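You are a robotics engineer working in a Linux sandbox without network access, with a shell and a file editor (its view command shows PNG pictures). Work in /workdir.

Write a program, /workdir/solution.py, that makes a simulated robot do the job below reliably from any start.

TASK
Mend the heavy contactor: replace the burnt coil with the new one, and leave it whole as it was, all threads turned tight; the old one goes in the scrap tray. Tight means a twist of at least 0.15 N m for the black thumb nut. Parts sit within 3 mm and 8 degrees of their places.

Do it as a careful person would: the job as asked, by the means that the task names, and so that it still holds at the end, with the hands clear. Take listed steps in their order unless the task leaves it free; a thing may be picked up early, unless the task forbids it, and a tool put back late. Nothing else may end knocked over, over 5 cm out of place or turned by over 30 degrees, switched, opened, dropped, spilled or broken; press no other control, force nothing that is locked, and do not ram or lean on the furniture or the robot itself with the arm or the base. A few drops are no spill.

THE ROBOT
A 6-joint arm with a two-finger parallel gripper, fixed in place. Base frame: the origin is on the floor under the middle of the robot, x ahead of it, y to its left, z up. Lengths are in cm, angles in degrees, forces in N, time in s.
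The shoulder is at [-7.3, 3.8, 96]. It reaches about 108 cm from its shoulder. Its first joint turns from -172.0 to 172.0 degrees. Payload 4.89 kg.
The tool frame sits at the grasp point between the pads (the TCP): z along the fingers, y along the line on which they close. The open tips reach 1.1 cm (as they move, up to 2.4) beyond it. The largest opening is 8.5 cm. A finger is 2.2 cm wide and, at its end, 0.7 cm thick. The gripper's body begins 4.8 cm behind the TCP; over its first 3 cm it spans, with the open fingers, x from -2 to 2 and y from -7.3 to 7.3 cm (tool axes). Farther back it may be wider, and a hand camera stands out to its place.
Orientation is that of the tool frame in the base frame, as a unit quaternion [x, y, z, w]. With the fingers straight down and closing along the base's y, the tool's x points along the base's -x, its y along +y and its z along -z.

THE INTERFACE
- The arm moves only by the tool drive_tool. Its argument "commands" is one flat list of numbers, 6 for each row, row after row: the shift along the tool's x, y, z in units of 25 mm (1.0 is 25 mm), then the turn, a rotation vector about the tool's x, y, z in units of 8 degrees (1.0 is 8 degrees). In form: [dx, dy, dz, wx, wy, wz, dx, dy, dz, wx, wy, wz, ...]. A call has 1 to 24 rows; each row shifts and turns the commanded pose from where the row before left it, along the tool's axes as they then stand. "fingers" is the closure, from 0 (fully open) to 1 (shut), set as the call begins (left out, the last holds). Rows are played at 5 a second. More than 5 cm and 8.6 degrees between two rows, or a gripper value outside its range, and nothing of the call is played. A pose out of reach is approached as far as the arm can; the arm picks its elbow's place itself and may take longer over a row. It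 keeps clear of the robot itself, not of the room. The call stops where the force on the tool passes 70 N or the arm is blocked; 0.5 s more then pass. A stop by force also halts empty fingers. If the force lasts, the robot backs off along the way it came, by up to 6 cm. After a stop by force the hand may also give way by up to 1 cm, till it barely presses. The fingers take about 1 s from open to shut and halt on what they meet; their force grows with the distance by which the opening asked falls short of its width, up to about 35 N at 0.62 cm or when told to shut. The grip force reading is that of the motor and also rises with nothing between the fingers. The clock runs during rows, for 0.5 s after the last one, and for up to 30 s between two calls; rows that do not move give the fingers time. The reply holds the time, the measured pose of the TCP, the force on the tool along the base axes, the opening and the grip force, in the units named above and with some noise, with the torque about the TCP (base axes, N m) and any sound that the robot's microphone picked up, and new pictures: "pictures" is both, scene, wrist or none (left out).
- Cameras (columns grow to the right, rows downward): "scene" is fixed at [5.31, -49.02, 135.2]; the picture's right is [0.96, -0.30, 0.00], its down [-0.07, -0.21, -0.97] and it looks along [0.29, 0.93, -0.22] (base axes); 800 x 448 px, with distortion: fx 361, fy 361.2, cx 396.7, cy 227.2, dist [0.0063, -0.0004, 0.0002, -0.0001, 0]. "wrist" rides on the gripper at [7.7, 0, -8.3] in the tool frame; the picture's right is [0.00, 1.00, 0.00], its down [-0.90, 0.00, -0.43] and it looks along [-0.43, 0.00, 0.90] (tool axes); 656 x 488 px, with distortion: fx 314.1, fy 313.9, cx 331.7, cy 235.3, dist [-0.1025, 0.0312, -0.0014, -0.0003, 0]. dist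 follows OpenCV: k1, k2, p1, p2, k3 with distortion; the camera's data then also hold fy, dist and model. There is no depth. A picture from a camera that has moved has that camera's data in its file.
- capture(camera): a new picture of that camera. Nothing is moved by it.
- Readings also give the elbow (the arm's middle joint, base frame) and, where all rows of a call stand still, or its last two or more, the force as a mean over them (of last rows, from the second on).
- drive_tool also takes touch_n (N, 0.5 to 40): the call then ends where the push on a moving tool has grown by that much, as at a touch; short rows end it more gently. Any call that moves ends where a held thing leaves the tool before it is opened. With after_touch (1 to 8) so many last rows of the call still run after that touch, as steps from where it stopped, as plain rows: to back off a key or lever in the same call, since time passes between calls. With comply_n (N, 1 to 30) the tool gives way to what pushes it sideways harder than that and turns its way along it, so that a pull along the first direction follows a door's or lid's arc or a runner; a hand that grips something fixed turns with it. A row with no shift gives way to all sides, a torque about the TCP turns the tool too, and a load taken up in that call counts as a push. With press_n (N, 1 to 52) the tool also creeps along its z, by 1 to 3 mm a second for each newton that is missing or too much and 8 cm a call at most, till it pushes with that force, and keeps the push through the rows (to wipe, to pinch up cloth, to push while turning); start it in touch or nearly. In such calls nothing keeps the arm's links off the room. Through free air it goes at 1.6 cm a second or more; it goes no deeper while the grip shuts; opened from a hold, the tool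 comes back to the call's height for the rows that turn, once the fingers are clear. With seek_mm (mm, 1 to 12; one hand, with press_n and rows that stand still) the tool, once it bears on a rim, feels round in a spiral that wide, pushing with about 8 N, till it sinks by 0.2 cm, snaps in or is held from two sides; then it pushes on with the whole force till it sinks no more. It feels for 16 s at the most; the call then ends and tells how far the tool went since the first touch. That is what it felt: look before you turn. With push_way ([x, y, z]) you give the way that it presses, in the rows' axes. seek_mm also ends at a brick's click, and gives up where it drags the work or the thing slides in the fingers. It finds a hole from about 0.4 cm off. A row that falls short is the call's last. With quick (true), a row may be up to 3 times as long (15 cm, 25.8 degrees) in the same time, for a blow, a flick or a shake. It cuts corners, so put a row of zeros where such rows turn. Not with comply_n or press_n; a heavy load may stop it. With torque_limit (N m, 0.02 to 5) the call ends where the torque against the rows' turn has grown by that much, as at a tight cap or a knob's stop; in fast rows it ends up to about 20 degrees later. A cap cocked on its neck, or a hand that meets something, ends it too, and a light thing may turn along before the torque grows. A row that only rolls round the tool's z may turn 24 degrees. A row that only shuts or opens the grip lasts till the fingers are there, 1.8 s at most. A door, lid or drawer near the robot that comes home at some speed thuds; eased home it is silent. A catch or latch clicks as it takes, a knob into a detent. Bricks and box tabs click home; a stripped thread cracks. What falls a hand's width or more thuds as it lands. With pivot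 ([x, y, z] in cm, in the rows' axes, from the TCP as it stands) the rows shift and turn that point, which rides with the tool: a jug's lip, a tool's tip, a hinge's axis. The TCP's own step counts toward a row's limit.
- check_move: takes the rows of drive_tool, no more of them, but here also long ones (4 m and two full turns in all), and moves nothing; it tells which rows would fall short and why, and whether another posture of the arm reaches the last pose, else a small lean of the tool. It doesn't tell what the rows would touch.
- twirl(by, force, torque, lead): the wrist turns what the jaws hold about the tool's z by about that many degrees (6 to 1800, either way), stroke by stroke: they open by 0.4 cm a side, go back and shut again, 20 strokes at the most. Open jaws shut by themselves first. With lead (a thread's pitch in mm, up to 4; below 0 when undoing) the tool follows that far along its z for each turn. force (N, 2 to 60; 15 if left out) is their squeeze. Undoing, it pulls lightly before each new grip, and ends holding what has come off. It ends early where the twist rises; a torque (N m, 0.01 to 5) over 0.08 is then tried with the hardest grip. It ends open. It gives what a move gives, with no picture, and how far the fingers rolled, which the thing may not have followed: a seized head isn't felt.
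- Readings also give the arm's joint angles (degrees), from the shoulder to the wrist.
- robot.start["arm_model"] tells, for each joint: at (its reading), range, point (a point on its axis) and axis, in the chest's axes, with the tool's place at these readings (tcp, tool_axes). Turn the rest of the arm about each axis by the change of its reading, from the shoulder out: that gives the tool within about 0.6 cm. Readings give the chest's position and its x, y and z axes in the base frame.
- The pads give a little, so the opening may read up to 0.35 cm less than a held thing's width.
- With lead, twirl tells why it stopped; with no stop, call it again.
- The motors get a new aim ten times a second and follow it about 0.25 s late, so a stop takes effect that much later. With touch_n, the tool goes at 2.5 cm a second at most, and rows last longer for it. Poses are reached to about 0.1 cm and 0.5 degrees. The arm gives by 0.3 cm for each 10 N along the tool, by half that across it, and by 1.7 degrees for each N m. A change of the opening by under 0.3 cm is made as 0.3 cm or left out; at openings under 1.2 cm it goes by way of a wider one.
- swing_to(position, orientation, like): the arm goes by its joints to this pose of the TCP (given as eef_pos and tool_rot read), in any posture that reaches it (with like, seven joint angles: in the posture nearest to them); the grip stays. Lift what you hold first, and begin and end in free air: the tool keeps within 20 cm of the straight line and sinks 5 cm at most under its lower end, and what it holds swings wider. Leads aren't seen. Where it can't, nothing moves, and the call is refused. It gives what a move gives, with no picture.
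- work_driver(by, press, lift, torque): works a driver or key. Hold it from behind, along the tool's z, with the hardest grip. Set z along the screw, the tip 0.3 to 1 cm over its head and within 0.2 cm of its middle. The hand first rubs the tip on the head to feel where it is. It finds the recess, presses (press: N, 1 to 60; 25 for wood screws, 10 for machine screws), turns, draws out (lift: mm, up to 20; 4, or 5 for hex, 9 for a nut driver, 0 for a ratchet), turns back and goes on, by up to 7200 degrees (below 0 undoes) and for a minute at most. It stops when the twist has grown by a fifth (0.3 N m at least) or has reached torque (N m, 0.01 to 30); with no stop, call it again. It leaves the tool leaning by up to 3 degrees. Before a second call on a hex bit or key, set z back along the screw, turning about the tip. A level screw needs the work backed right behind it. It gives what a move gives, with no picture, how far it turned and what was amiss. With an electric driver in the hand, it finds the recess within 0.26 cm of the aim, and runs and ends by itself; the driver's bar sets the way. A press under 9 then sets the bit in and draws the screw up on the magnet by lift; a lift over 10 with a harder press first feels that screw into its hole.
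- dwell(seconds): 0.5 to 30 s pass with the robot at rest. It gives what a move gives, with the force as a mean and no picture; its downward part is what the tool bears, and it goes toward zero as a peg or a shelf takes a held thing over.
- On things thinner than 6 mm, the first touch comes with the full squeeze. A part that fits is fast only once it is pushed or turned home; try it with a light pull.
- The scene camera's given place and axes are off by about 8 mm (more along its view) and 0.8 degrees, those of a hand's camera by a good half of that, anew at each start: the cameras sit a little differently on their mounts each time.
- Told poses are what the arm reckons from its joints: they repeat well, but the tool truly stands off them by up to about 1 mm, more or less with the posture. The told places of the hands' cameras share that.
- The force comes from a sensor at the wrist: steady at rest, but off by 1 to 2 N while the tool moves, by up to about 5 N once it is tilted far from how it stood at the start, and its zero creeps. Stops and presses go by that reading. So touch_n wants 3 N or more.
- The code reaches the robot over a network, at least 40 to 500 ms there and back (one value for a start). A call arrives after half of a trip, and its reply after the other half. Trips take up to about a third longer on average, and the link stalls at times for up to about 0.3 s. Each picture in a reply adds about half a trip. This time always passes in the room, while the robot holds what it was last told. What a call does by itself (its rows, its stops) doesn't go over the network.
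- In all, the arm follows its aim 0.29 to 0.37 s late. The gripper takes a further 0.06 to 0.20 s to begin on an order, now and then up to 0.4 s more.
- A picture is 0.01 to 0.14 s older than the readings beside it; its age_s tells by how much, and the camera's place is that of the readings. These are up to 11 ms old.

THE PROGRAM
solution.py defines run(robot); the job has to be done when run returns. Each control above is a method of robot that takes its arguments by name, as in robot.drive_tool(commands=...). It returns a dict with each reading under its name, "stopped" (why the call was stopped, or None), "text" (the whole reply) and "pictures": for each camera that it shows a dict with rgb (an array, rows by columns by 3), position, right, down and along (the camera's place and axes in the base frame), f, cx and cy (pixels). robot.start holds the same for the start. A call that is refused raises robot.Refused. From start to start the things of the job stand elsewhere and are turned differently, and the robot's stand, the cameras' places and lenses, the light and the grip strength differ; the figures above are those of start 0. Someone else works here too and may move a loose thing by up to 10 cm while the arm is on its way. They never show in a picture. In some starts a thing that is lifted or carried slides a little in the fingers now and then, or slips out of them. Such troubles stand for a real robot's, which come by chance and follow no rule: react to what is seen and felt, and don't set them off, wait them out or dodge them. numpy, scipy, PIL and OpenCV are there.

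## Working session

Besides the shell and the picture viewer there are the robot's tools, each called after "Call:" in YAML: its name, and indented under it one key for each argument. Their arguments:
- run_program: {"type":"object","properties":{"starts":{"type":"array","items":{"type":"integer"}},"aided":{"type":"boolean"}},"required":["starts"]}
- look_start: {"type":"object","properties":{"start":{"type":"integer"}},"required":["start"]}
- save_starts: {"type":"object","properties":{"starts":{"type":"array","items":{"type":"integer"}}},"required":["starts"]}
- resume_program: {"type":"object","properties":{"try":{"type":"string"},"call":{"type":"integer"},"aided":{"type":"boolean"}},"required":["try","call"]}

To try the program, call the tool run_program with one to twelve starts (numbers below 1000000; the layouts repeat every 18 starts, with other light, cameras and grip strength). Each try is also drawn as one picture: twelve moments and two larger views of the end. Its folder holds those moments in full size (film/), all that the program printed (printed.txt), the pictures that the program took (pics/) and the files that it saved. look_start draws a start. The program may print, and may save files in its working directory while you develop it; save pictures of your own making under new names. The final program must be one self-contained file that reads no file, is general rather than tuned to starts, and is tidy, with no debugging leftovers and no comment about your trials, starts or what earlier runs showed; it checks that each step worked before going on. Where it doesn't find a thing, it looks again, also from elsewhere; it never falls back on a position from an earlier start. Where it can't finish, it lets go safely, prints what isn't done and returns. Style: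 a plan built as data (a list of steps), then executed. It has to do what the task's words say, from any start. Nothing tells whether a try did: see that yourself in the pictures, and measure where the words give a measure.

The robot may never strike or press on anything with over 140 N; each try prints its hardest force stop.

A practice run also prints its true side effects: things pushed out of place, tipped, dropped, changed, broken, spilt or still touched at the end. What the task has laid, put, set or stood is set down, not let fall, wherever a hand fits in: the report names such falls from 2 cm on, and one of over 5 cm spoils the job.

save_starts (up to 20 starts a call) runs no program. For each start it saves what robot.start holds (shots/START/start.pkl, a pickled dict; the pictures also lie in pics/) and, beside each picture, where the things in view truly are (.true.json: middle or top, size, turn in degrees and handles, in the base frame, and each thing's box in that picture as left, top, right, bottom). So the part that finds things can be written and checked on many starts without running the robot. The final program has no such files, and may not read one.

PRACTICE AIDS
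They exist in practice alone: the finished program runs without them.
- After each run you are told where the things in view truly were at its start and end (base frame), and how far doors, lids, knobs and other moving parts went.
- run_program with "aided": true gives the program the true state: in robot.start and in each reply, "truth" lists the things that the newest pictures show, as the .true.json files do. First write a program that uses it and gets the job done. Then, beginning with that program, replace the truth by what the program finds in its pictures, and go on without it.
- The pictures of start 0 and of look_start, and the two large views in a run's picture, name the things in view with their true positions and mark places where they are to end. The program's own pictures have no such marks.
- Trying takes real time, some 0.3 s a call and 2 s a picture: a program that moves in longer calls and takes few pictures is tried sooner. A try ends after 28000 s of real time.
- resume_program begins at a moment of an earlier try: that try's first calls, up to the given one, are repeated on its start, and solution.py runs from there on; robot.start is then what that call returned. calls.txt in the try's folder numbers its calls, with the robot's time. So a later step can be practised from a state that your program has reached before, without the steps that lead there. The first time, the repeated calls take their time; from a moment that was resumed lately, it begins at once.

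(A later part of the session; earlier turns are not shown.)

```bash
                    leaving = self.leaving(part, release, width) if total < lowest else FORBIDDEN
                    if leaving < FORBIDDEN and total + leaving < lowest:
                        total += leaving + self.outlook(part, target, self.world.things(part))
                        if total < lowest:
                            lowest, best = total, Grasp(tool, width, opening, target, aim)
        if best is None:
            raise Unfinished('the part lies where the hand cannot take it')
        return best


E
python3 - <<'E'
def sub(f,old,new,n=1):
    s=open(f).read(); assert old in s,(f,old); open(f,'w').write(s.replace(old,new) if n==0 else s.replace(old,new,n))
def between(f,a,b,new):
    s=open(f).read(); i=s.index(a); j=s.index(b,i); open(f,'w').write(s[:i]+new+s[j:])
B='/workdir/src/b_vis.py'; F='/workdir/src/f_job.py'
sub(B,"        self.wood = None\n","        self.wood = None\n        self.grown_backdrop = functools.lru_cache(None)(lambda radius: self.grown(self.backdrop, radius or 1.0) - 1)\n")
sub(B,"        self.backdrop = np.clip(3 * self.depth_within(standing), 0, 28)\n","        self.backdrop = np.clip(3 * self.depth_within(standing), 0, 28)\n        self.grown_backdrop.cache_clear()\n")
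sub(F,"self.world.review(view, [])","self.world.review(view)")
between(F,"    def inspect(","    def feel_height(",'''    def inspect(self, part, guesses, attitudes):
        """Look closely at each guessed place until one proves to hold the part."""
        tried = []
        for guess, _ in guesses:
            centre = part.middle(guess)
            if len(tried) < 3 and all(np.linalg.norm(centre - other) > 2 for other in tried):
                tried.append(centre)
                views = [self.look(spot) for spot in self.planner.vantage(centre, TRAVEL_HEIGHT + 1.5)]
                for where, rating in self.world.locate(part, views, centre, 3, attitudes, [guess])[:1]:
                    if rating > FOUND:
                        turned = part.last_pose is not None and where[:3, 0] @ part.last_pose[:3, 0] < 0
                        part.placed(where @ pose(yaw=180 * turned))
                        return True
        return False

    def sweeps(self, part):
        """Views of the part's last place and then of all the bench, with the centre and radius of what they cover."""
        world = self.world
        if part.last_pose is not None:
            centre = np.array([*part.last_pose[:2, 3], world.level() + 1])
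            yield [self.look(spot) for spot in self.planner.vantage(centre, TRAVEL_HEIGHT + 9)], centre, 14
        for entries in [FAR_VIEWS, NEAR_VIEWS] + OUTER_VIEWS:
            yield self.look_over(entries), apply(world.frame, np.mean([place for place, _ in entries], axis=0)), 24

    def search(self, part):
        """Look for a part until it is found; tells whether it was."""
        part.placed(None)
        for views, centre, radius in self.sweeps(part):
            self.clear_doubts(larger_than=part.size.prod())
            if self.inspect(part, self.world.locate(part, views, centre, radius, part.attitudes), part.attitudes):
                return True
        return False

    def clear_doubts(self, larger_than=0):
        """Find the parts again that were missing from a view, unless something else hid them."""
        for part in self.world.parts.values():
            if part.size.prod() > larger_than and part.doubt is not None:
                if self.world.is_missing(part, part.doubt) and not self.search(part):
                    part.placed(part.last_pose)
                part.doubt = None

    def catch_up(self, part):
        """Find the part if its place is unknown, and whatever else has been moved."""
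        if (part.pose is None or self.world.is_missing(part, part.doubt)) and not self.search(part):
            raise Unfinished('the part is nowhere to be seen')
        self.clear_doubts()

''')
between(F,"        view = self.look(backed(grasp.tool, APPROACH), grasp.opening)","        arm.set_fingers(grasp.width - 0.9)",'''        view = self.look(backed(grasp.tool, APPROACH), grasp.opening)
        if not world.confirm(part, view, planned, 1.5):
            return False
        if np.abs(apply(part.pose, part.skin) - apply(planned, part.skin)).max() > 0.5:
            return False
        tool = part.pose @ np.linalg.inv(planned) @ grasp.tool
        near = backed(tool, APPROACH - 0.5)
        arrived = arm.follow(arm.glide(arm.aim, near, 0.5) + arm.glide(near, tool, 0.5), look=True, touch_n=6)
        arrived = arrived or (tool - arm.tool)[:3, 3] @ tool[:3, 2] < 0.2
        where, share = world.fit_level(part, part.pose, arm.view(), 0.3) if arrived else (None, 0)
        if share < 0.2:
            part.placed(None)
            arm.move(backed(arm.aim, APPROACH), 2.0)
            return False
        part.placed(where if share > SEEN else part.pose)
''')
between(F,"    def put_aside(","    def screw_down(",'''    def put_aside(self):
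        """Get rid of the load safely, on a free spot of the bench."""
        part, planner, things = self.load, self.planner, self.world.things()
        lying = self.arm.aim @ self.hold
        lying = pose(yaw=-heading(lying[:, 0])) @ shifted(lying, -lying[:3, 3] * [1, 1, 0] - part.bottom(lying) * Z)
        for _, spot in itertools.islice(planner.free_spots(part, things, part.size[:2]), 3 * self.is_holding()):
            targets = [spot @ pose(yaw=turn) @ lying for turn in (0, 180, 90, 270)[:4 if part.round else 2]]
            costs = [planner.leaving(part, target @ np.linalg.inv(self.hold), self.grip_width) for target in targets]
            target = targets[np.argmin(costs)]
            if (self.carry(target) and self.set_down(target, 'bench')) or not self.is_holding():
                break
        self.let_go()

    def shift(self, part, goal):
        """One try at moving a part to its goal, or a step toward it."""
        grasp = self.planner.choose_grasp(part, goal)
        if not self.pick(part, grasp):
            self.planner.failed.append(grasp.tool)
        elif self.carry(grasp.target) and self.set_down(grasp.target, grasp.goal):
            self.let_go()
            offset = (part.last_pose - grasp.target)[:3, 3] * [1, 1, 0]
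            self.world.confirm(part, self.arm.view(), shifted(grasp.target, offset), 0.6)
            self.look()
        else:
            self.put_aside()

    def bring(self, part, goal):
        """Get a part to its goal, whatever happens to it on the way, and see that it is there.
        A part that has merely fallen into place is set down anew."""
        world = self.world
        for _ in range(ATTEMPTS):
            self.catch_up(part)
            below = self.fitted[:self.fitted.index(part)] if goal == 'seat' else []
            loose = [other for other in below if not world.has_arrived(other, 'seat')]
            if loose:
                self.bring(part, 'bench')
                self.bring(loose[0], 'seat')
            elif world.has_arrived(part, goal) and (goal == 'bench' or not part.fallen):
                return
            else:
                self.shift(part, goal)
        raise Unfinished('the part would not get to its place')

''')
sub(F,'''        arm.set_fingers(self.grip_width + 0.8)
''','''        self.load.fallen = not self.is_holding()
        arm.set_fingers(self.grip_width + 0.8)
''')
sub(F,"            nut.doubtful = True\n","            nut.placed(None)\n")
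sub(F,'''                raise Unfinished(f'the {name} is nowhere to be seen')
        world.bench.learn(views, world.things())
''','''                raise Unfinished(f'the {name} is nowhere to be seen')
        world.bench.learn(views, world.things())
        world.survey = views[:4], world.things()
        for part in world.parts.values():
            part.first_pose = part.pose
''')
Z='/workdir/src/z_dbg.py'
sub(Z,"        self.arm.mount[:]=d['mount']; self.arm.aim=d['aim']\n","""        self.arm.mount[:]=d['mount']; self.arm.aim=d['aim']; _survey(self,_CFG['resume'])
""")
sub(Z,"_init=Job.__init__\n","""def _survey(j,run):
    w=j.world; V=[]; n=0
    while True:
        d=_pk.load(open(f'/workdir/runs/{run}/v{n}.pkl','rb')); n+=1
        if d['frame'] is not None and len(V)<4: d['pic']['rgb']=cv2.imdecode(d['pic']['rgb'],1); V.append(View(d['pic'],d['tool'],d['w'],j.arm.mount))
        if d['poses']['new coil'][0] is not None: break
    for k,(p,l) in d['poses'].items(): w.parts[k].first_pose=p
    w.survey=V,[(BASE,w.frame)]+[(p.shape,p.first_pose) for p in w.parts.values()]
_init=Job.__init__
""")
s=open('/workdir/dev.py').read()
s=s.replace("    return j\ndef job_things","    try: _survey(j,run)\n    except Exception as e: print('no survey',e)\n    return j\ndef job_things")
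s+="\n_z=open('/workdir/src/z_dbg.py').read(); _pk=pickle; exec(_z[_z.index('def _survey'):_z.index('_init=Job')])\n"
open('/workdir/dev.py','w').write(s)
E
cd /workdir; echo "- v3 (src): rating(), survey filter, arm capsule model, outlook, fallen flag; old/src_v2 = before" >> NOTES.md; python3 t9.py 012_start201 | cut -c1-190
```

```text
012_start201 tray <18.02 -6.45 0.00 y180.0 t0.0> coil <8.81 10.44 0.00 y-110.9 t0.0>
left nut       <-5.10 0.00 13.44 y90.0 t180.0> o4.0 <-1.00 8.00 0.00 y-0.0 t0.0> bench z 13 13 12 11 8 6 4 t 0.9 0.1 0.1
right nut      <5.10 0.00 13.44 y-0.0 t180.0> o4.0 <12.00 3.00 0.00 y-0.0 t0.0> bench z 13 13 11 9 7 4 4 t 0.7 0.2 0.1
arc cover      <-0.00 0.00 12.00 y0.0 t180.0> o4.6 <-11.00 9.00 0.00 y-0.0 t0.0> bench z 13 13 13 12 11 8 6 4 t 0.4 0.1 0.1
terminal head  <-0.00 0.00 9.22 y0.0 t180.0> o7.2 <-0.00 -11.00 0.00 y-0.0 t0.0> bench z 13 13 12 10 8 6 4 4 t 0.2 0.1 0.1
magnet carrier <-0.00 0.00 8.04 y0.0 t180.0> o5.6 <-13.00 -10.00 0.00 y-0.0 t0.0> bench z 13 13 12 10 8 6 5 4 4 4 4 t 0.2 0.1 0.1
left spring    <-2.00 0.00 7.28 y180.0 t180.0> o3.1 <-12.00 1.00 0.00 y-0.0 t0.0> bench z 9 9 9 9 9 9 7 5 4 t 0.3 0.1 0.1
right spring   <2.00 0.00 7.28 y180.0 t180.0> o3.1 <-12.00 -4.00 0.00 y-0.0 t0.0> bench z 9 9 9 9 8 6 4 4 4 4 4 t 0.2 0.1 0.1
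burnt coil     <-0.00 0.00 4.35 y-180.0 t180.0> o6.2 <18.02 -6.45 0.40 y-0.0 t0.0> tray z 8 8 8 8 9 9 6 4 4 4 4 t 0.2 0.1 0.1
new coil       <8.81 10.44 2.55 y-110.9 t180.0> o6.2 <-0.00 0.00 1.80 y180.0 t0.0> seat z 4 4 4 4 4 4 6 6 6 8 8 8 t 0.2 0.1 0.1
right spring   <-12.00 -4.00 2.68 y180.0 t180.0> o3.1 <2.00 0.00 4.60 y-0.0 t0.0> seat z 4 4 4 4 5 6 8 9 9 9 9 t 0.2 0.1 0.1
left spring    <-12.00 1.00 2.68 y180.0 t180.0> o3.1 <-2.00 0.00 4.60 y-0.0 t0.0> seat z 4 5 7 9 9 9 9 9 9 t 0.2 0.1 0.0
magnet carrier <-13.00 -10.00 2.64 y-180.0 t180.0> o5.6 <-0.00 0.00 5.40 y-0.0 t0.0> seat z 4 4 4 4 5 6 8 10 12 13 13 t 0.1 0.1 0.1
terminal head  <-0.00 -11.00 2.22 y-180.0 t180.0> o7.2 <-0.00 0.00 7.00 y-0.0 t0.0> seat z 4 5 7 9 11 13 13 13 t 0.2 0.1 0.1
arc cover      <-11.00 9.00 2.60 y-180.0 t180.0> o4.6 <-0.00 0.00 9.40 y-0.0 t0.0> seat z 4 6 8 11 12 13 13 13 t 0.3 0.1 0.1
right nut      <12.00 3.00 2.64 y-0.0 t180.0> o4.0 <5.10 0.00 11.40 y-0.0 t0.0> seat z 4 5 8 10 12 13 13 t 0.7 0.1 0.1
left nut       <-1.00 8.00 2.64 y90.0 t180.0> o4.0 <-5.10 0.00 11.40 y-0.0 t0.0> seat z 4 4 6 9 11 12 13 13 t 0.9 0.2 0.1
```

```bash
cd /workdir && ls && wc -l src/* && cat cfg.json && cat build.sh
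```

```text
__pycache__
brief.sh
build.sh
cal0.py
cal16.npy
cals.pkl
cfg.json
crop.py
dev.py
fit16.pkl
lib0.py
lib1.py
m0.png
m1.png
m2.png
m3.py
meas.py
meas2.py
old
pics
runs
shots
show.py
solution.py
src
start0
t1.py
t10.py
t11.py
t12.py
t13.py
t14.py
t15.py
t16.py
t17.py
t18.py
t19.py
t2.py
t20.py
t21.py
t22.py
t23.py
t24.py
t25.py
t3.py
t4.py
t5.py
t6.py
t7.py
t8.py
t9.py
tl.py
tools.py
v.png
v2.png
  250 src/a_geom.py
  294 src/b_vis.py
  132 src/c_arm.py
  236 src/d_world.py
  274 src/e_plan.py
  372 src/f_job.py
  107 src/z_dbg.py
 1665 total
{"drop":0.3,"each":1,"above":1.5}
#!/bin/bash
# build.sh dev|final
cd /workdir
if [ "$1" = dev ]; then cat src/[a-y]_*.py src/z_dbg.py > solution.py; else cat src/[a-y]_*.py > solution.py; fi
python3 -m py_compile solution.py && wc -l solution.py
```

```bash
cd /workdir && cat src/a_geom.py src/b_vis.py
```

```text
"""Replace the burnt coil of the heavy contactor and put the contactor together again.

Everything is found with the wrist camera, by fitting wire models of the parts to the edges in its
pictures. Lengths are in cm, angles in degrees, forces in N. A pose is a 4 x 4 matrix. A part's own
frame has its origin in the middle of its underside, x along its length and z up.
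"""
import collections
import functools
import itertools

import cv2
import numpy as np
from scipy.optimize import least_squares
from scipy.spatial.transform import Rotation

# ---------------------------------------------------------------------------------------- geometry

X, Y, Z = np.eye(3)


def pose(place=(0, 0, 0), yaw=0.0, pitch=0.0, roll=0.0):
    matrix = np.eye(4)
    matrix[:3, :3] = Rotation.from_euler('ZYX', [yaw, pitch, roll], degrees=True).as_matrix()
    matrix[:3, 3] = place
    return matrix


def apply(matrix, points):
    """Points carried by one pose, or by each of a stack of poses."""
    moved = np.asarray(points, float) @ np.swapaxes(matrix[..., :3, :3], -1, -2)
    return moved + (matrix[:3, 3] if matrix.ndim == 2 else matrix[:, None, :3, 3])


def nudged(matrix, change):
    """The pose shifted by change[:3] and turned about its origin by change[3:6], in base axes."""
    change = np.asarray(change, float)
    result = np.broadcast_to(matrix, change.shape[:-1] + (4, 4)).copy()
    result[..., :3, :3] = Rotation.from_rotvec(change[..., 3:6], degrees=True).as_matrix() @ result[..., :3, :3]
    result[..., :3, 3] += change[..., :3]
    return result


def shifted(matrix, shift):
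    return pose(shift) @ matrix


def wrap(angle, period=360.0):
    return (angle + period / 2) % period - period / 2


def unit(vector):
    return vector / max(np.linalg.norm(vector), 1e-9)


def heading(vector):
    return float(np.degrees(np.arctan2(vector[1], vector[0])))


def along(angle):
    return np.array([np.cos(np.radians(angle)), np.sin(np.radians(angle)), 0.0])


def tilt(matrix):
    return float(np.degrees(np.arccos(np.clip(matrix[2, 2], -1, 1))))


def grid(*axes):
    return np.array(list(itertools.product(*axes)), float)


def span(reach, step):
    count = int(round(reach / step))
    return np.arange(-count, count + 1) * step


def turn_onto(vector, goal):
    """The smallest turn, as a rotation vector, that brings one unit vector onto another."""
    axis = np.cross(vector, goal)
    return unit(axis) * np.degrees(np.arctan2(np.linalg.norm(axis), vector @ goal))


def angle_between(first, second):
    return float(np.degrees(np.arccos(np.clip(((first[:3, :3] * second[:3, :3]).sum() - 1) / 2, -1, 1))))


# ------------------------------------------------------------------------------------- wire models

EDGE_STEP = 0.2


class Shape:
    """Boxes (rows of middle and half size) that fill a thing, and samples along its edges.

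    A sample has a place, a direction and the normals of the faces on its two sides. Its tone is
    +1 or -1 where the first face is known to be the brighter or the darker one. A faint sample
    shows only where it lies on the outline.
    """

    def __init__(self, boxes=(), samples=()):
        self.boxes = np.reshape(np.array(boxes, float), (-1, 6))
        self.samples = np.reshape(np.array(samples, float), (-1, 14))
        self.place, self.way, self.face, self.flank = np.split(self.samples[:, :12], 4, axis=1)
        self.tone, self.faint = self.samples[:, 12], self.samples[:, 13] > 0

    def __add__(self, other):
        return Shape(np.vstack([self.boxes, other.boxes]), np.vstack([self.samples, other.samples]))

    def at(self, xs=(0,), ys=(0,), z=0):
        """Copies of the shape at all the given offsets."""
        offsets = grid(xs, ys, [z])
        return Shape([self.boxes + np.pad(offset, (0, 3)) for offset in offsets],
                     [self.samples + np.pad(offset, (0, 11)) for offset in offsets])

    def skin(self, step):
        """Points on the faces of the boxes, at most `step` apart."""
        points = []
        for box in self.boxes:
            lattice = grid(*[np.linspace(-1, 1, int(2 * half / step) + 2) for half in box[3:]])
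            points.append(box[:3] + box[3:] * lattice[np.abs(lattice).max(1) == 1])
        return np.vstack(points)


def line(start, end, face, flank, tone=0, faint=False):
    start, step = np.array(start, float), np.subtract(end, start)
    length = np.linalg.norm(step)
    shares = np.linspace(0, 1, int(length / EDGE_STEP + 1.5))[1:-1]
    return Shape(samples=[[*(start + share * step), *(step / length), *face, *flank, tone, faint] for share in shares])


def rectangle(length, width, z, up=1, tone=0, flat=True):
    ring = [np.array([sx * length / 2, up * sy * width / 2, z]) for sx, sy in ((1, -1), (1, 1), (-1, 1), (-1, -1))]
    sides = [line(a, b, up * Z, up * Z if flat else np.cross(b - a, up * Z) / np.linalg.norm(b - a), tone)
             for a, b in zip(ring, ring[1:] + ring[:1])]
    return sum(sides, Shape())


def circle(radius, z, up=1, tone=0, flat=True):
    count = max(10, int(2 * np.pi * radius / EDGE_STEP * 1.5))
    spokes = [along(360 * i / count) for i in range(count)]
    return Shape(samples=[[*(radius * spoke + z * Z), *np.cross(up * Z, spoke), *(up * Z),
                           *(up * Z if flat else spoke), tone, not flat] for spoke in spokes])


def filler(length, width, bottom, top):
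    return Shape([[0, 0, (bottom + top) / 2, length / 2, width / 2, (top - bottom) / 2]])


def block(length, width, bottom, top, tone=0):
    uprights = [line([x, y, bottom], [x, y, top], np.sign(x) * X, np.sign(y) * Y)
                for x, y in grid((-length / 2, length / 2), (-width / 2, width / 2))]
    return sum(uprights, filler(length, width, bottom, top) + rectangle(length, width, top, 1, tone, False)
               + rectangle(length, width, bottom, -1, 0, False))


def barrel(radius, bottom, top):
    sides = [line(radius * along(a) + bottom * Z, radius * along(a) + top * Z, along(a - 7.5), along(a + 7.5), 0, True)
             for a in range(0, 360, 15)]
    core = [filler(a * radius, b * radius, bottom, top) for a, b in ((1.9, 0.6), (1.4, 1.4), (0.6, 1.9))]
    return sum(sides + core, Shape())


def post(radius, bottom, top):
    return barrel(radius, bottom, top) + circle(radius, top, flat=False) + circle(radius, bottom, -1, flat=False)


def ribs(radius, heights):
    """Rings round a barrel. Their short normals make them count only where they are seen square on."""
    return Shape(samples=[[*(radius * along(a) + z * Z), *along(a + 90), *along(a) / 4, *along(a) / 4, 0, False]
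                          for a, z in grid(range(0, 360, 20), heights)])


STUDS, PEGS, POLES = (-5.1, 5.1), (-2.0, 2.0), (-2.6, 0.0, 2.6)

BASE = (block(15.5, 9.1, 0, 0.8) + circle(0.32, 0.8).at((-7.06, 7.06), (-3.82, 3.82))
        + block(11.95, 5.9, 0.8, 1.8) + block(1.82, 5.53, 1.8, 7).at((-5.07, 5.07))
        + (filler(0.58, 0.58, 1.8, 7) + rectangle(0.58, 0.58, 7)).at((-3.8, 3.8), (-2.45, 2.45))
        + filler(1.5, 1.9, 1.8, 4.4) + rectangle(1.25, 1.63, 4.54, tone=1)
        + (filler(0.8, 2, 1.8, 4.54) + rectangle(0.8, 2, 4.54, tone=1)).at((-3.54, 3.54))
        + barrel(0.28, 7, 12).at(STUDS))
COIL = (block(5.78, 4.58, 0, 0.2) + filler(5.6, 4.4, 0.2, 2.6) + block(5.78, 4.58, 2.6, 2.8)
        + rectangle(1.65, 2.05, 2.8, tone=-1) + rectangle(1.65, 2.05, 0, -1, -1) + filler(0.8, 0.8, 2.8, 3.5).at(PEGS))
SPRING = (barrel(0.7, 0, 2.2) + circle(0.72, 2.16, tone=1) + circle(0.56, 2.16, tone=-1)
          + circle(0.72, 0.04, -1, 1) + circle(0.56, 0.04, -1, -1) + ribs(0.72, np.linspace(0.2, 2.0, 10)))
CARRIER = (block(7.85, 1.9, 0, 1.5) + block(7.95, 3.96, 1.5, 2.55, -1)
           + (filler(1.22, 3.6, 2.55, 2.8) + rectangle(1.22, 3.6, 2.8, tone=1)
              + circle(0.35, 2.92).at(ys=(-1.3, 1.3))).at(POLES))
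HEAD = (block(11.95, 5.55, 0, 2.4, 1) + rectangle(1.75, 2.35, 2.4, tone=-1).at(POLES)
        + circle(0.43, 2.4, tone=-1).at(POLES, (-2.15, 2.15)) + circle(0.34, 2.4, tone=-1).at(STUDS))
COVER = (block(11.92, 2.92, 0, 1.4) + circle(0.33, 1.4, tone=-1).at(STUDS)
         + rectangle(0.17, 1.95, 1.4, tone=-1).at((-0.75, -0.25, 0.25, 0.75)).at(POLES))
NUT = post(0.7, 0, 0.42) + post(1.16, 0.42, 1.41) + circle(0.3, 1.41) + circle(0.3, 0, -1)
TRAY = (filler(11.9, 9.9, 0, 0.4) + filler(0.22, 9.9, 0, 2.55).at((-5.84, 5.84))
        + filler(11.9, 0.22, 0, 2.55).at(ys=(-4.85, 4.85))
        + Shape(samples=block(11.9, 9.92, 0, 2.55).samples) + rectangle(11.47, 9.48, 2.55))
WHOLE = BASE + COIL.at(z=1.8) + HEAD.at(z=7) + COVER.at(z=9.4) + NUT.at(STUDS, z=10.8)
WRIST = filler(7.4, 7.4, -20, -8) + filler(4.5, 4.6, -12, -8.8).at([4.3]) + filler(4.2, 4.6, -11.5, -7.2).at([8.6])


def tip_reach(opening):
    """How far the finger tips stand out beyond the TCP at this opening."""
    return np.sqrt(5.7 ** 2 - (opening / 2 - 0.55) ** 2) - 3.27


def hand_shape(opening):
    """The fingers, their linkage and the gripper's body, in the tool frame."""
    tip, side = tip_reach(opening), opening / 2
    swing = np.arcsin((side - 0.55) / 5.7) + 0.98
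    pin, elbow = (side + 2.55, tip - 5.1), (3.06 + 3.18 * np.sin(swing), 3.18 * np.cos(swing) - 8.35)
    links = [filler(2.8, 1.5, z - 0.75, z + 0.75).at(ys=(-y, y)) for y, z in np.linspace(pin, elbow, 5)]
    return sum(links, filler(2.3, 0.8, tip - 3.8, tip).at(ys=(-side - 0.4, side + 0.4))
               + filler(2.0, 1.4, tip - 4.0, tip - 1.9).at(ys=(-side - 0.7, side + 0.7))
               + filler(3.9, 2.4, tip - 7.0, tip - 3.7).at(ys=(-side - 0.9, side + 0.9))
               + filler(4.0, 2 * side + 5.0, -8.0, -4.8) + filler(2.8, 2 * elbow[0], -9.0, elbow[1]))


@functools.lru_cache(None)
def hand_points(opening):
    """Points on the hand, wrist and camera in the tool frame, and the room that each should have."""
    points = np.vstack([hand_shape(opening).skin(1.0), WRIST.skin(1.5)])
    return points, np.interp(tip_reach(opening) - points[:, 2], [0, 2, 4], [0.18, 0.25, 0.8])


def gaps(points, things, limit=5.0):
    """Each point's distance, up to the limit, from the things, given as (shape, pose); below 0 inside."""
    gap = np.full(len(points), limit)
    for shape, where in things:
        local, (middles, halves) = apply(np.linalg.inv(where), points), np.hsplit(shape.boxes, 2)
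        near = np.flatnonzero((np.abs(local) < (np.abs(middles) + halves).max(0) + limit).all(1))
        beyond = np.abs(local[near, None] - middles) - halves
        distance = np.linalg.norm(np.maximum(beyond, 0), axis=2) + np.minimum(beyond.max(2), 0)
        gap[near] = np.minimum(gap[near], distance.min(1))
    return gap


def blocked(points, eye, things):
    """Which points are hidden from the eye by any of the things, given as (shape, pose)."""
    hidden = np.zeros(len(points), bool)
    for shape, where in things:
        back = np.linalg.inv(where)
        start = apply(back, eye)
        rays = apply(back, points) - start
        rays *= 1 - 0.08 / np.linalg.norm(rays, axis=1, keepdims=True)
        rays[np.abs(rays) < 1e-9] = 1e-9
        middle = (shape.boxes[:, None, :3] - start) / rays
        half = (shape.boxes[:, None, 3:] - 0.005) / np.abs(rays)
        enter, leave = (middle - half).max(-1), (middle + half).min(-1)
        hidden |= ((enter < leave) & (enter < 1) & (leave > 0)).any(0)
    return hidden


# ------------------------------------------------------------------------------------------ vision

CAMERA_PLACE = (7.7, 0, -8.3)


class View:
    """A wrist picture. `mount` is the camera's shared, slowly learnt offset from its told place."""

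    def __init__(self, picture, tool, opening, mount):
        self.lens, self.tool, self.mount = picture, tool, mount
        self.hand = (hand_shape(opening), tool)
        axes = np.array([picture['right'], picture['down'], picture['along']]).T
        self.told = pose(apply(tool, CAMERA_PLACE))
        self.told[:3, :3] = Rotation.from_matrix(axes).as_matrix()
        self.rgb = cv2.GaussianBlur(np.asarray(picture['rgb'], np.float32), (0, 0), 0.6)
        self.height, self.width = self.rgb.shape[:2]

    def camera(self, mount=None):
        return self.told @ nudged(np.eye(4), self.mount if mount is None else mount)

    def eye(self):
        return self.camera()[:3, 3]

    def project(self, points, mount=None):
        camera, lens = self.camera(mount), self.lens
        local = (points - camera[:3, 3]) @ camera[:3, :3]
        x, y = np.moveaxis(np.clip(local[..., :2] / np.maximum(local[..., 2:], 1e-3), -2, 2), -1, 0)
        k1, k2, p1, p2, k3 = lens['dist']
        r2 = x * x + y * y
        gain = 1 + r2 * (k1 + r2 * (k2 + r2 * k3))
        return np.stack([lens['f'] * (x * gain + 2 * p1 * x * y + p2 * (r2 + 2 * x * x)) + lens['cx'],
                         lens['fy'] * (y * gain + 2 * p2 * x * y + p1 * (r2 + 2 * y * y)) + lens['cy']], -1)

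    def holds(self, pixels, margin=4):
        return ((pixels > margin) & (pixels < [self.width - margin, self.height - margin])).all(-1)

    def sees(self, points, things):
        return self.holds(self.project(points)) & ~blocked(points, self.eye(), [self.hand, *things])

    def colours(self, points):
        """The logarithms of red, green and blue at the points."""
        return np.log(sample(cv2.GaussianBlur(self.rgb, (0, 0), 1.2), self.project(points)[None])[0] + 8)

    def facing(self, shape, poses):
        """Which of the shape's edge samples are turned toward the camera, at a pose or at each of several."""
        sight = np.einsum('...i,...ij->...j', self.eye() - poses[..., :3, 3], poses[..., :3, :3])
        face, flank = (sight @ normal.T - (normal * shape.place).sum(1) for normal in (shape.face, shape.flank))
        grazing = 0.15 * np.linalg.norm(sight, axis=-1, keepdims=True)
        return np.where(shape.faint, face * flank < 0, np.maximum(face, flank) > grazing)

    def shown(self, shape, where, others):
        """The indices of the shape's edge samples that this view shows."""
        index = np.flatnonzero(self.facing(shape, where))
        return index[self.sees(apply(where, shape.place[index]), [(shape, where), *others])]

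    def unexplained(self, known):
        """A mask of the pixels that lie on no edge of the known things."""
        mask = np.ones((self.height, self.width), np.uint8)
        for shape, where in known:
            index = self.shown(shape, where, [thing for thing in known if thing[1] is not where])
            ends = shape.place[index] + np.multiply.outer([-EDGE_STEP, EDGE_STEP], shape.way[index])
            cv2.polylines(mask, np.int32(self.project(apply(where, ends)) + 0.5).swapaxes(0, 1).copy(), False, 0, 2)
        return mask

    def edge_distances(self, mask):
        """For each of eight directions, each pixel's distance to an edge within the mask that runs that way."""
        scale = 100 / np.sqrt(self.rgb.mean(2, keepdims=True) + 30)
        gx, gy = (cv2.Sobel(self.rgb, cv2.CV_32F, *order, scale=0.125) * scale for order in ((1, 0), (0, 1)))
        angle = np.arctan2(2 * (gx * gy).sum(2), (gx * gx - gy * gy).sum(2)) / 2
        strength = np.sqrt((gx * gx + gy * gy).sum(2))
        slopes = np.int16(strength * np.cos(angle)), np.int16(strength * np.sin(angle))
        edges = cv2.Canny(*slopes, 110, 170, L2gradient=True) * cv2.erode(mask, np.ones((3, 3))) > 0
        runs = [edges & (np.abs(wrap(np.degrees(angle) - 22.5 * i, 180)) < 22) for i in range(8)]
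        return np.array([cv2.distanceTransform(np.uint8(~run), cv2.DIST_L2, 3) for run in runs])

    def match(self, shape, poses, distances, slack):
        """How well the shape's edges match the picture's at each of the poses, to within `slack` cm."""
        pixels = self.project(apply(poses, shape.place))
        way = self.project(apply(poses, shape.place + 0.01 * shape.way)) - pixels
        counts = self.facing(shape, poses) & self.holds(pixels)
        column, row = np.moveaxis(np.int32(pixels + 0.5) * counts[..., None], -1, 0)
        normal = np.int32(np.round(np.arctan2(way[..., 0], -way[..., 1]) * 8 / np.pi))
        reach = slack * self.lens['f'] / np.linalg.norm(self.eye() - poses[:, :3, 3], axis=1, keepdims=True)
        near, across = (np.exp(-(distances[(normal + k) % 8, row, column] / reach) ** 2) for k in (0, 4))
        return ((near - 0.4 * across) * counts).sum(1) / (counts.sum(1) + 0.06 * len(shape.place))

    def ray(self, pixels):
        lens = self.lens
        matrix = np.array([[lens['f'], 0, lens['cx']], [0, lens['fy'], lens['cy']], [0, 0, 1]], float)
        flat = cv2.undistortPoints(np.float64(pixels)[:, None], matrix, np.float64(lens['dist']))
        return np.pad(flat[:, 0], ((0, 0), (0, 1)), constant_values=1) @ self.camera()[:3, :3].T

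    def dark_spots(self, count):
        """Pixels in the middle of the most marked dark round spots of about a thumb nut's size."""
        grey = np.log(self.rgb.max(2) + 30)
        depth = cv2.GaussianBlur(grey, (0, 0), 13) - cv2.GaussianBlur(cv2.medianBlur(grey, 5), (0, 0), 5.5)
        rows, columns = np.nonzero(depth >= cv2.dilate(depth, np.ones((13, 13))))
        best = np.argsort(-depth[rows, columns])[:count]
        return np.stack([columns[best], rows[best]], 1)

    def find_edges(self, shape, where, others, reach):
        """For each shown sample: the nearest strong edge across it, within `reach` pixels."""
        index = self.shown(shape, where, others)
        pixels = self.project(apply(where, shape.place[index]))
        way = self.project(apply(where, shape.place[index] + 0.01 * shape.way[index])) - pixels
        way /= np.linalg.norm(way, axis=1, keepdims=True) + 1e-9
        inward = np.stack([way[:, 1], -way[:, 0]], 1)
        if not len(index):
            return index, pixels, inward, np.zeros(0)
        steps = span(reach + 1, 0.5)
        across = pixels[:, None] + steps[:, None] * inward[:, None]
        profile = sum(sample(self.rgb, across + slide * way[:, None]) for slide in (-1.2, 0, 1.2)) / 3
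        slope = profile[:, 2:] - profile[:, :-2]
        strength = np.linalg.norm(slope, axis=2) / np.sqrt(profile[:, 1:-1].mean(2) + 30)
        strength *= shape.tone[index, None] * slope.sum(2) >= 0
        before, here, after = strength[:, :-2], strength[:, 1:-1], strength[:, 2:]
        merit = np.minimum(here, 2.0) * (here >= before) * (here > after) * np.exp(-(steps[2:-2] / reach) ** 2)
        best = np.arange(len(index)), merit.argmax(1)
        bend = np.minimum(before[best] - 2 * here[best] + after[best], -1e-6)
        offset = steps[2:-2][best[1]] + 0.25 * np.clip((before[best] - after[best]) / bend, -1, 1)
        weight = np.clip((here[best] - 0.5) / 1.0, 0, 1) * (merit[best] > 0)
        return index, pixels + offset[:, None] * inward, inward, weight


def sample(image, pixels):
    return cv2.remap(image, pixels.astype(np.float32), None, cv2.INTER_LINEAR, borderMode=cv2.BORDER_REPLICATE)


def refine(shape, where, views, others, freedom, reaches=(5, 3, 2, 1.5)):
    """Fit the pose to the edges. `freedom` gives the spread allowed to each of the six changes of
    the pose; six more entries let the camera's mount change too."""
    freedom = np.array(freedom, float)
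    mount = views[0].mount
    start_mount, free = mount.copy(), np.flatnonzero(freedom)
    change = np.zeros(12)
    for reach in reaches:
        found = [view.find_edges(shape, nudged(where, change[:6]), others, reach) for view in views]

        def misfit(values):
            change[free] = values * freedom[free]
            points = apply(nudged(where, change[:6]), shape.place)
            misses = [((view.project(points[index], start_mount + change[6:]) - edge) * inward).sum(1) * weight
                      for view, (index, edge, inward, weight) in zip(views, found)]
            return np.concatenate([*misses, 0.3 * values])

        misfit(least_squares(misfit, change[free] / freedom[free], loss='cauchy', f_scale=reach / 3, max_nfev=8).x)
        mount[:] = start_mount + change[6:]
    return nudged(where, change[:6])


def agreement(shape, where, views, others, masks=()):
    """The share of the shown edge samples that have an edge right under them, and their number.
    Where a view comes with a mask, only the samples within it count."""
    hits = []
    for view, mask in itertools.zip_longest(views, masks):
        index, edge, inward, weight = view.find_edges(shape, where, others, 2)
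        pixels = view.project(apply(where, shape.place[index]))
        hit = np.minimum(2 * weight, 1) * np.exp(-(((pixels - edge) * inward).sum(1) / 1.3) ** 4)
        hits.append(hit if mask is None else hit[mask[tuple(np.int32(pixels + 0.5).T[::-1])] > 0])
    hits = np.concatenate(hits)
    return hits.sum() / max(len(hits), 1), len(hits)


class Matcher:
    """Rates poses of a shape by those edges in some views that the known things do not explain."""

    def __init__(self, shape, views, known):
        self.samples = np.random.default_rng(0).permutation(shape.samples)
        self.masks = [view.unexplained(known) for view in views]
        self.maps = [(view, view.edge_distances(mask)) for view, mask in zip(views, self.masks)]

    def score(self, poses, slack, detail=240):
        shape = Shape(samples=self.samples[:detail])
        return np.concatenate([sum(view.match(shape, stack, distances, slack) for view, distances in self.maps)
                               for stack in np.array_split(poses, len(poses) // 500 + 1)])

    def best(self, poses, slack, count=1):
        """The best of the poses that differ from each other."""
        if len(poses) > 8000:
            poses = poses[np.argsort(-self.score(poses, 1.3 * slack, 60))[:max(8000, len(poses) // 25)]]
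        scores, chosen = self.score(poses, slack), []
        for _ in range(count):
            chosen.append(poses[scores.argmax()])
            change = np.abs(poses - chosen[-1])
            scores[(change[:, :3, 3].max(1) < 1.2) & (change[:, :3, :3].max((1, 2)) < 0.3)] = -9
        return chosen

    def improve(self, poses, length):
        """Each of the poses after a random search around it, shifted and turned in all ways."""
        random = np.random.default_rng(0)
        for slack in (0.4, 0.4, 0.3, 0.3, 0.2, 0.2, 0.14):
            changes = random.normal(size=(100, 6)) * np.linspace(0, slack, 100)[:, None]
            trials = np.array([nudged(where, changes * np.repeat([1, 8 + 60 / length], 3)) for where in poses])
            scores = self.score(trials.reshape(-1, 4, 4), slack).reshape(len(poses), -1)
            poses = trials[np.arange(len(poses)), scores.argmax(1)]
        return poses


def find_contactor(view):
    """The pose of the whole contactor in a picture from afar, or None. Its two nuts give the guesses."""
    rays = view.ray(view.dark_spots(70))
    rays /= -rays[:, 2:]
    guesses = []
    for a, b in itertools.combinations(rays, 2):
        depth = (STUDS[1] - STUDS[0]) / np.linalg.norm(a - b)
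        if 22 < depth < 48:
            guesses.append(pose(view.eye() + depth * (a + b) / 2 - 11.5 * Z, heading(a - b)))
    if not guesses:
        return None
    changes = grid(span(0.5, 0.5), span(0.5, 0.5), span(1.0, 1.0), [0], [0], span(3, 3))
    starts = Matcher(WHOLE, [view], []).best(np.concatenate([nudged(guess, changes) for guess in guesses]), 0.4, 6)
    fits = [refine(WHOLE, start, [view], [], [1, 1, 1, 0, 0, 4]) for start in starts]
    marks = [agreement(WHOLE, fit, [view], [])[0] for fit in fits]
    return fits[np.argmax(marks)] if max(marks) > 0.62 else None


def calibrate(rough, views):
    """The contactor's pose and the camera's mount, from views of it from all sides."""
    poses = nudged(rough, grid(span(2, 0.25), span(2, 0.25), span(1.5, 0.75), [0], [0], [0]))
    fits = [refine(WHOLE, Matcher(WHOLE, [view], []).best(poses, 0.25)[0], [view], [], [1, 1, 1, 0, 0, 2])
            for view in views]
    system = np.vstack([np.hstack([np.eye(3), -view.told[:3, :3]]) for view in views] + [0.05 * np.eye(6)[3:]])
    solved = np.linalg.lstsq(system, np.concatenate([fit[:3, 3] for fit in fits] + [np.zeros(3)]), rcond=None)[0]
    views[0].mount[:3] += solved[3:]
    where = shifted(fits[0], solved[:3] - fits[0][:3, 3])
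    return refine(WHOLE, where, views, [], [1, 1, 0, 0, 0, 2] + [0.5] * 6, (6, 4, 3, 2, 1.5))


class BenchMap:
    """Maps of the bench top around the contactor, laid out in the contactor's frame."""

    CELL, CORNER, COUNT = 0.5, np.array([-50.0, -28.0]), (201, 113)

    def __init__(self, frame):
        self.frame = frame
        self.cells = np.pad(self.CORNER + self.CELL * grid(*map(range, self.COUNT)), ((0, 0), (0, 1)))
        self.to_rim = np.zeros(self.COUNT, np.float32)
        self.backdrop = np.zeros(self.COUNT, np.float32)
        self.wood = None
        self.grown_backdrop = functools.lru_cache(None)(lambda radius: self.grown(self.backdrop, radius or 1.0) - 1)

    def learn(self, views, things):
        """See how far each cell is from the rim of the bare wood. Whatever stands behind that, such as
        the leaflet, counts as a steep slope."""
        points = apply(self.frame, self.cells)
        gap = gaps(points + 0.3 * Z, things)
        bare, woods = gap < 2, []
        for view in views:
            shown, colours = view.sees(points, things), view.colours(points)
            woods.append(np.median(colours[shown & (gap > 2) & (gap < 5)], axis=0))
            red, green, blue = (colours - woods[-1]).T
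            bare |= shown & (abs(red - green) < 0.06) & (abs(green - blue - 0.03) < 0.09) & (abs(green + 0.15) < 0.5)
        self.wood = np.median(woods, axis=0)
        self.to_rim = self.depth_within(bare)
        standing = np.uint8(~bare & (self.cells[:, 1] > 5)).reshape(self.COUNT)
        standing = cv2.morphologyEx(standing, cv2.MORPH_OPEN, np.ones((8, 8)))
        self.backdrop = np.clip(3 * self.depth_within(standing), 0, 28)
        self.grown_backdrop.cache_clear()

    def depth_within(self, mask):
        mask = np.uint8(mask).reshape(self.COUNT)
        inside, outside = (cv2.distanceTransform(part, cv2.DIST_L2, 5) for part in (mask, 1 - mask))
        return self.CELL * (inside - outside)

    def heights(self, things):
        """A map of how high the things stand over the bench."""
        signs, back = grid(*[(-1, 1)] * 3), np.linalg.inv(self.frame)
        boxes = [apply(back @ where, box[:3] + signs * box[3:]) for shape, where in things for box in shape.boxes]
        layer = np.zeros(self.COUNT, np.float32)
        for corners in sorted(boxes, key=lambda corners: corners[:, 2].max()):
            outline = np.int32(np.round((corners[:, :2] - self.CORNER) / self.CELL))
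            cv2.fillConvexPoly(layer, cv2.convexHull(outline[:, ::-1].copy()), float(corners[:, 2].max()))
        return layer

    def grown(self, layer, radius):
        """How high the middle of a ball of this radius lies when the ball rests on the layer."""
        steps = []
        for angle in np.radians([0, 22.5, 45, 67.5]):
            size = 2 * int(radius * np.sin(angle + np.pi / 8) / self.CELL) + 1
            disc = cv2.getStructuringElement(cv2.MORPH_ELLIPSE, (size, size))
            steps.append(cv2.dilate(layer, disc) + radius * np.cos(angle))
        return np.max(steps, axis=0)

    def read(self, layer, points):
        """A layer's values under points given in the base frame."""
        local = (points - self.frame[:3, 3]) @ self.frame[:3, :2]
        index = np.clip(np.int32((local - self.CORNER) / self.CELL + 0.5), 0, np.array(self.COUNT) - 1)
        return np.reshape(layer, self.COUNT)[index[..., 0], index[..., 1]]

    def lift_needed(self, layer, points):
        """How far each set of points has to rise to lie on the layer; below 0 if it is above it."""
        return (self.read(layer, points) + self.frame[2, 3] - points[..., 2]).max(-1)
```

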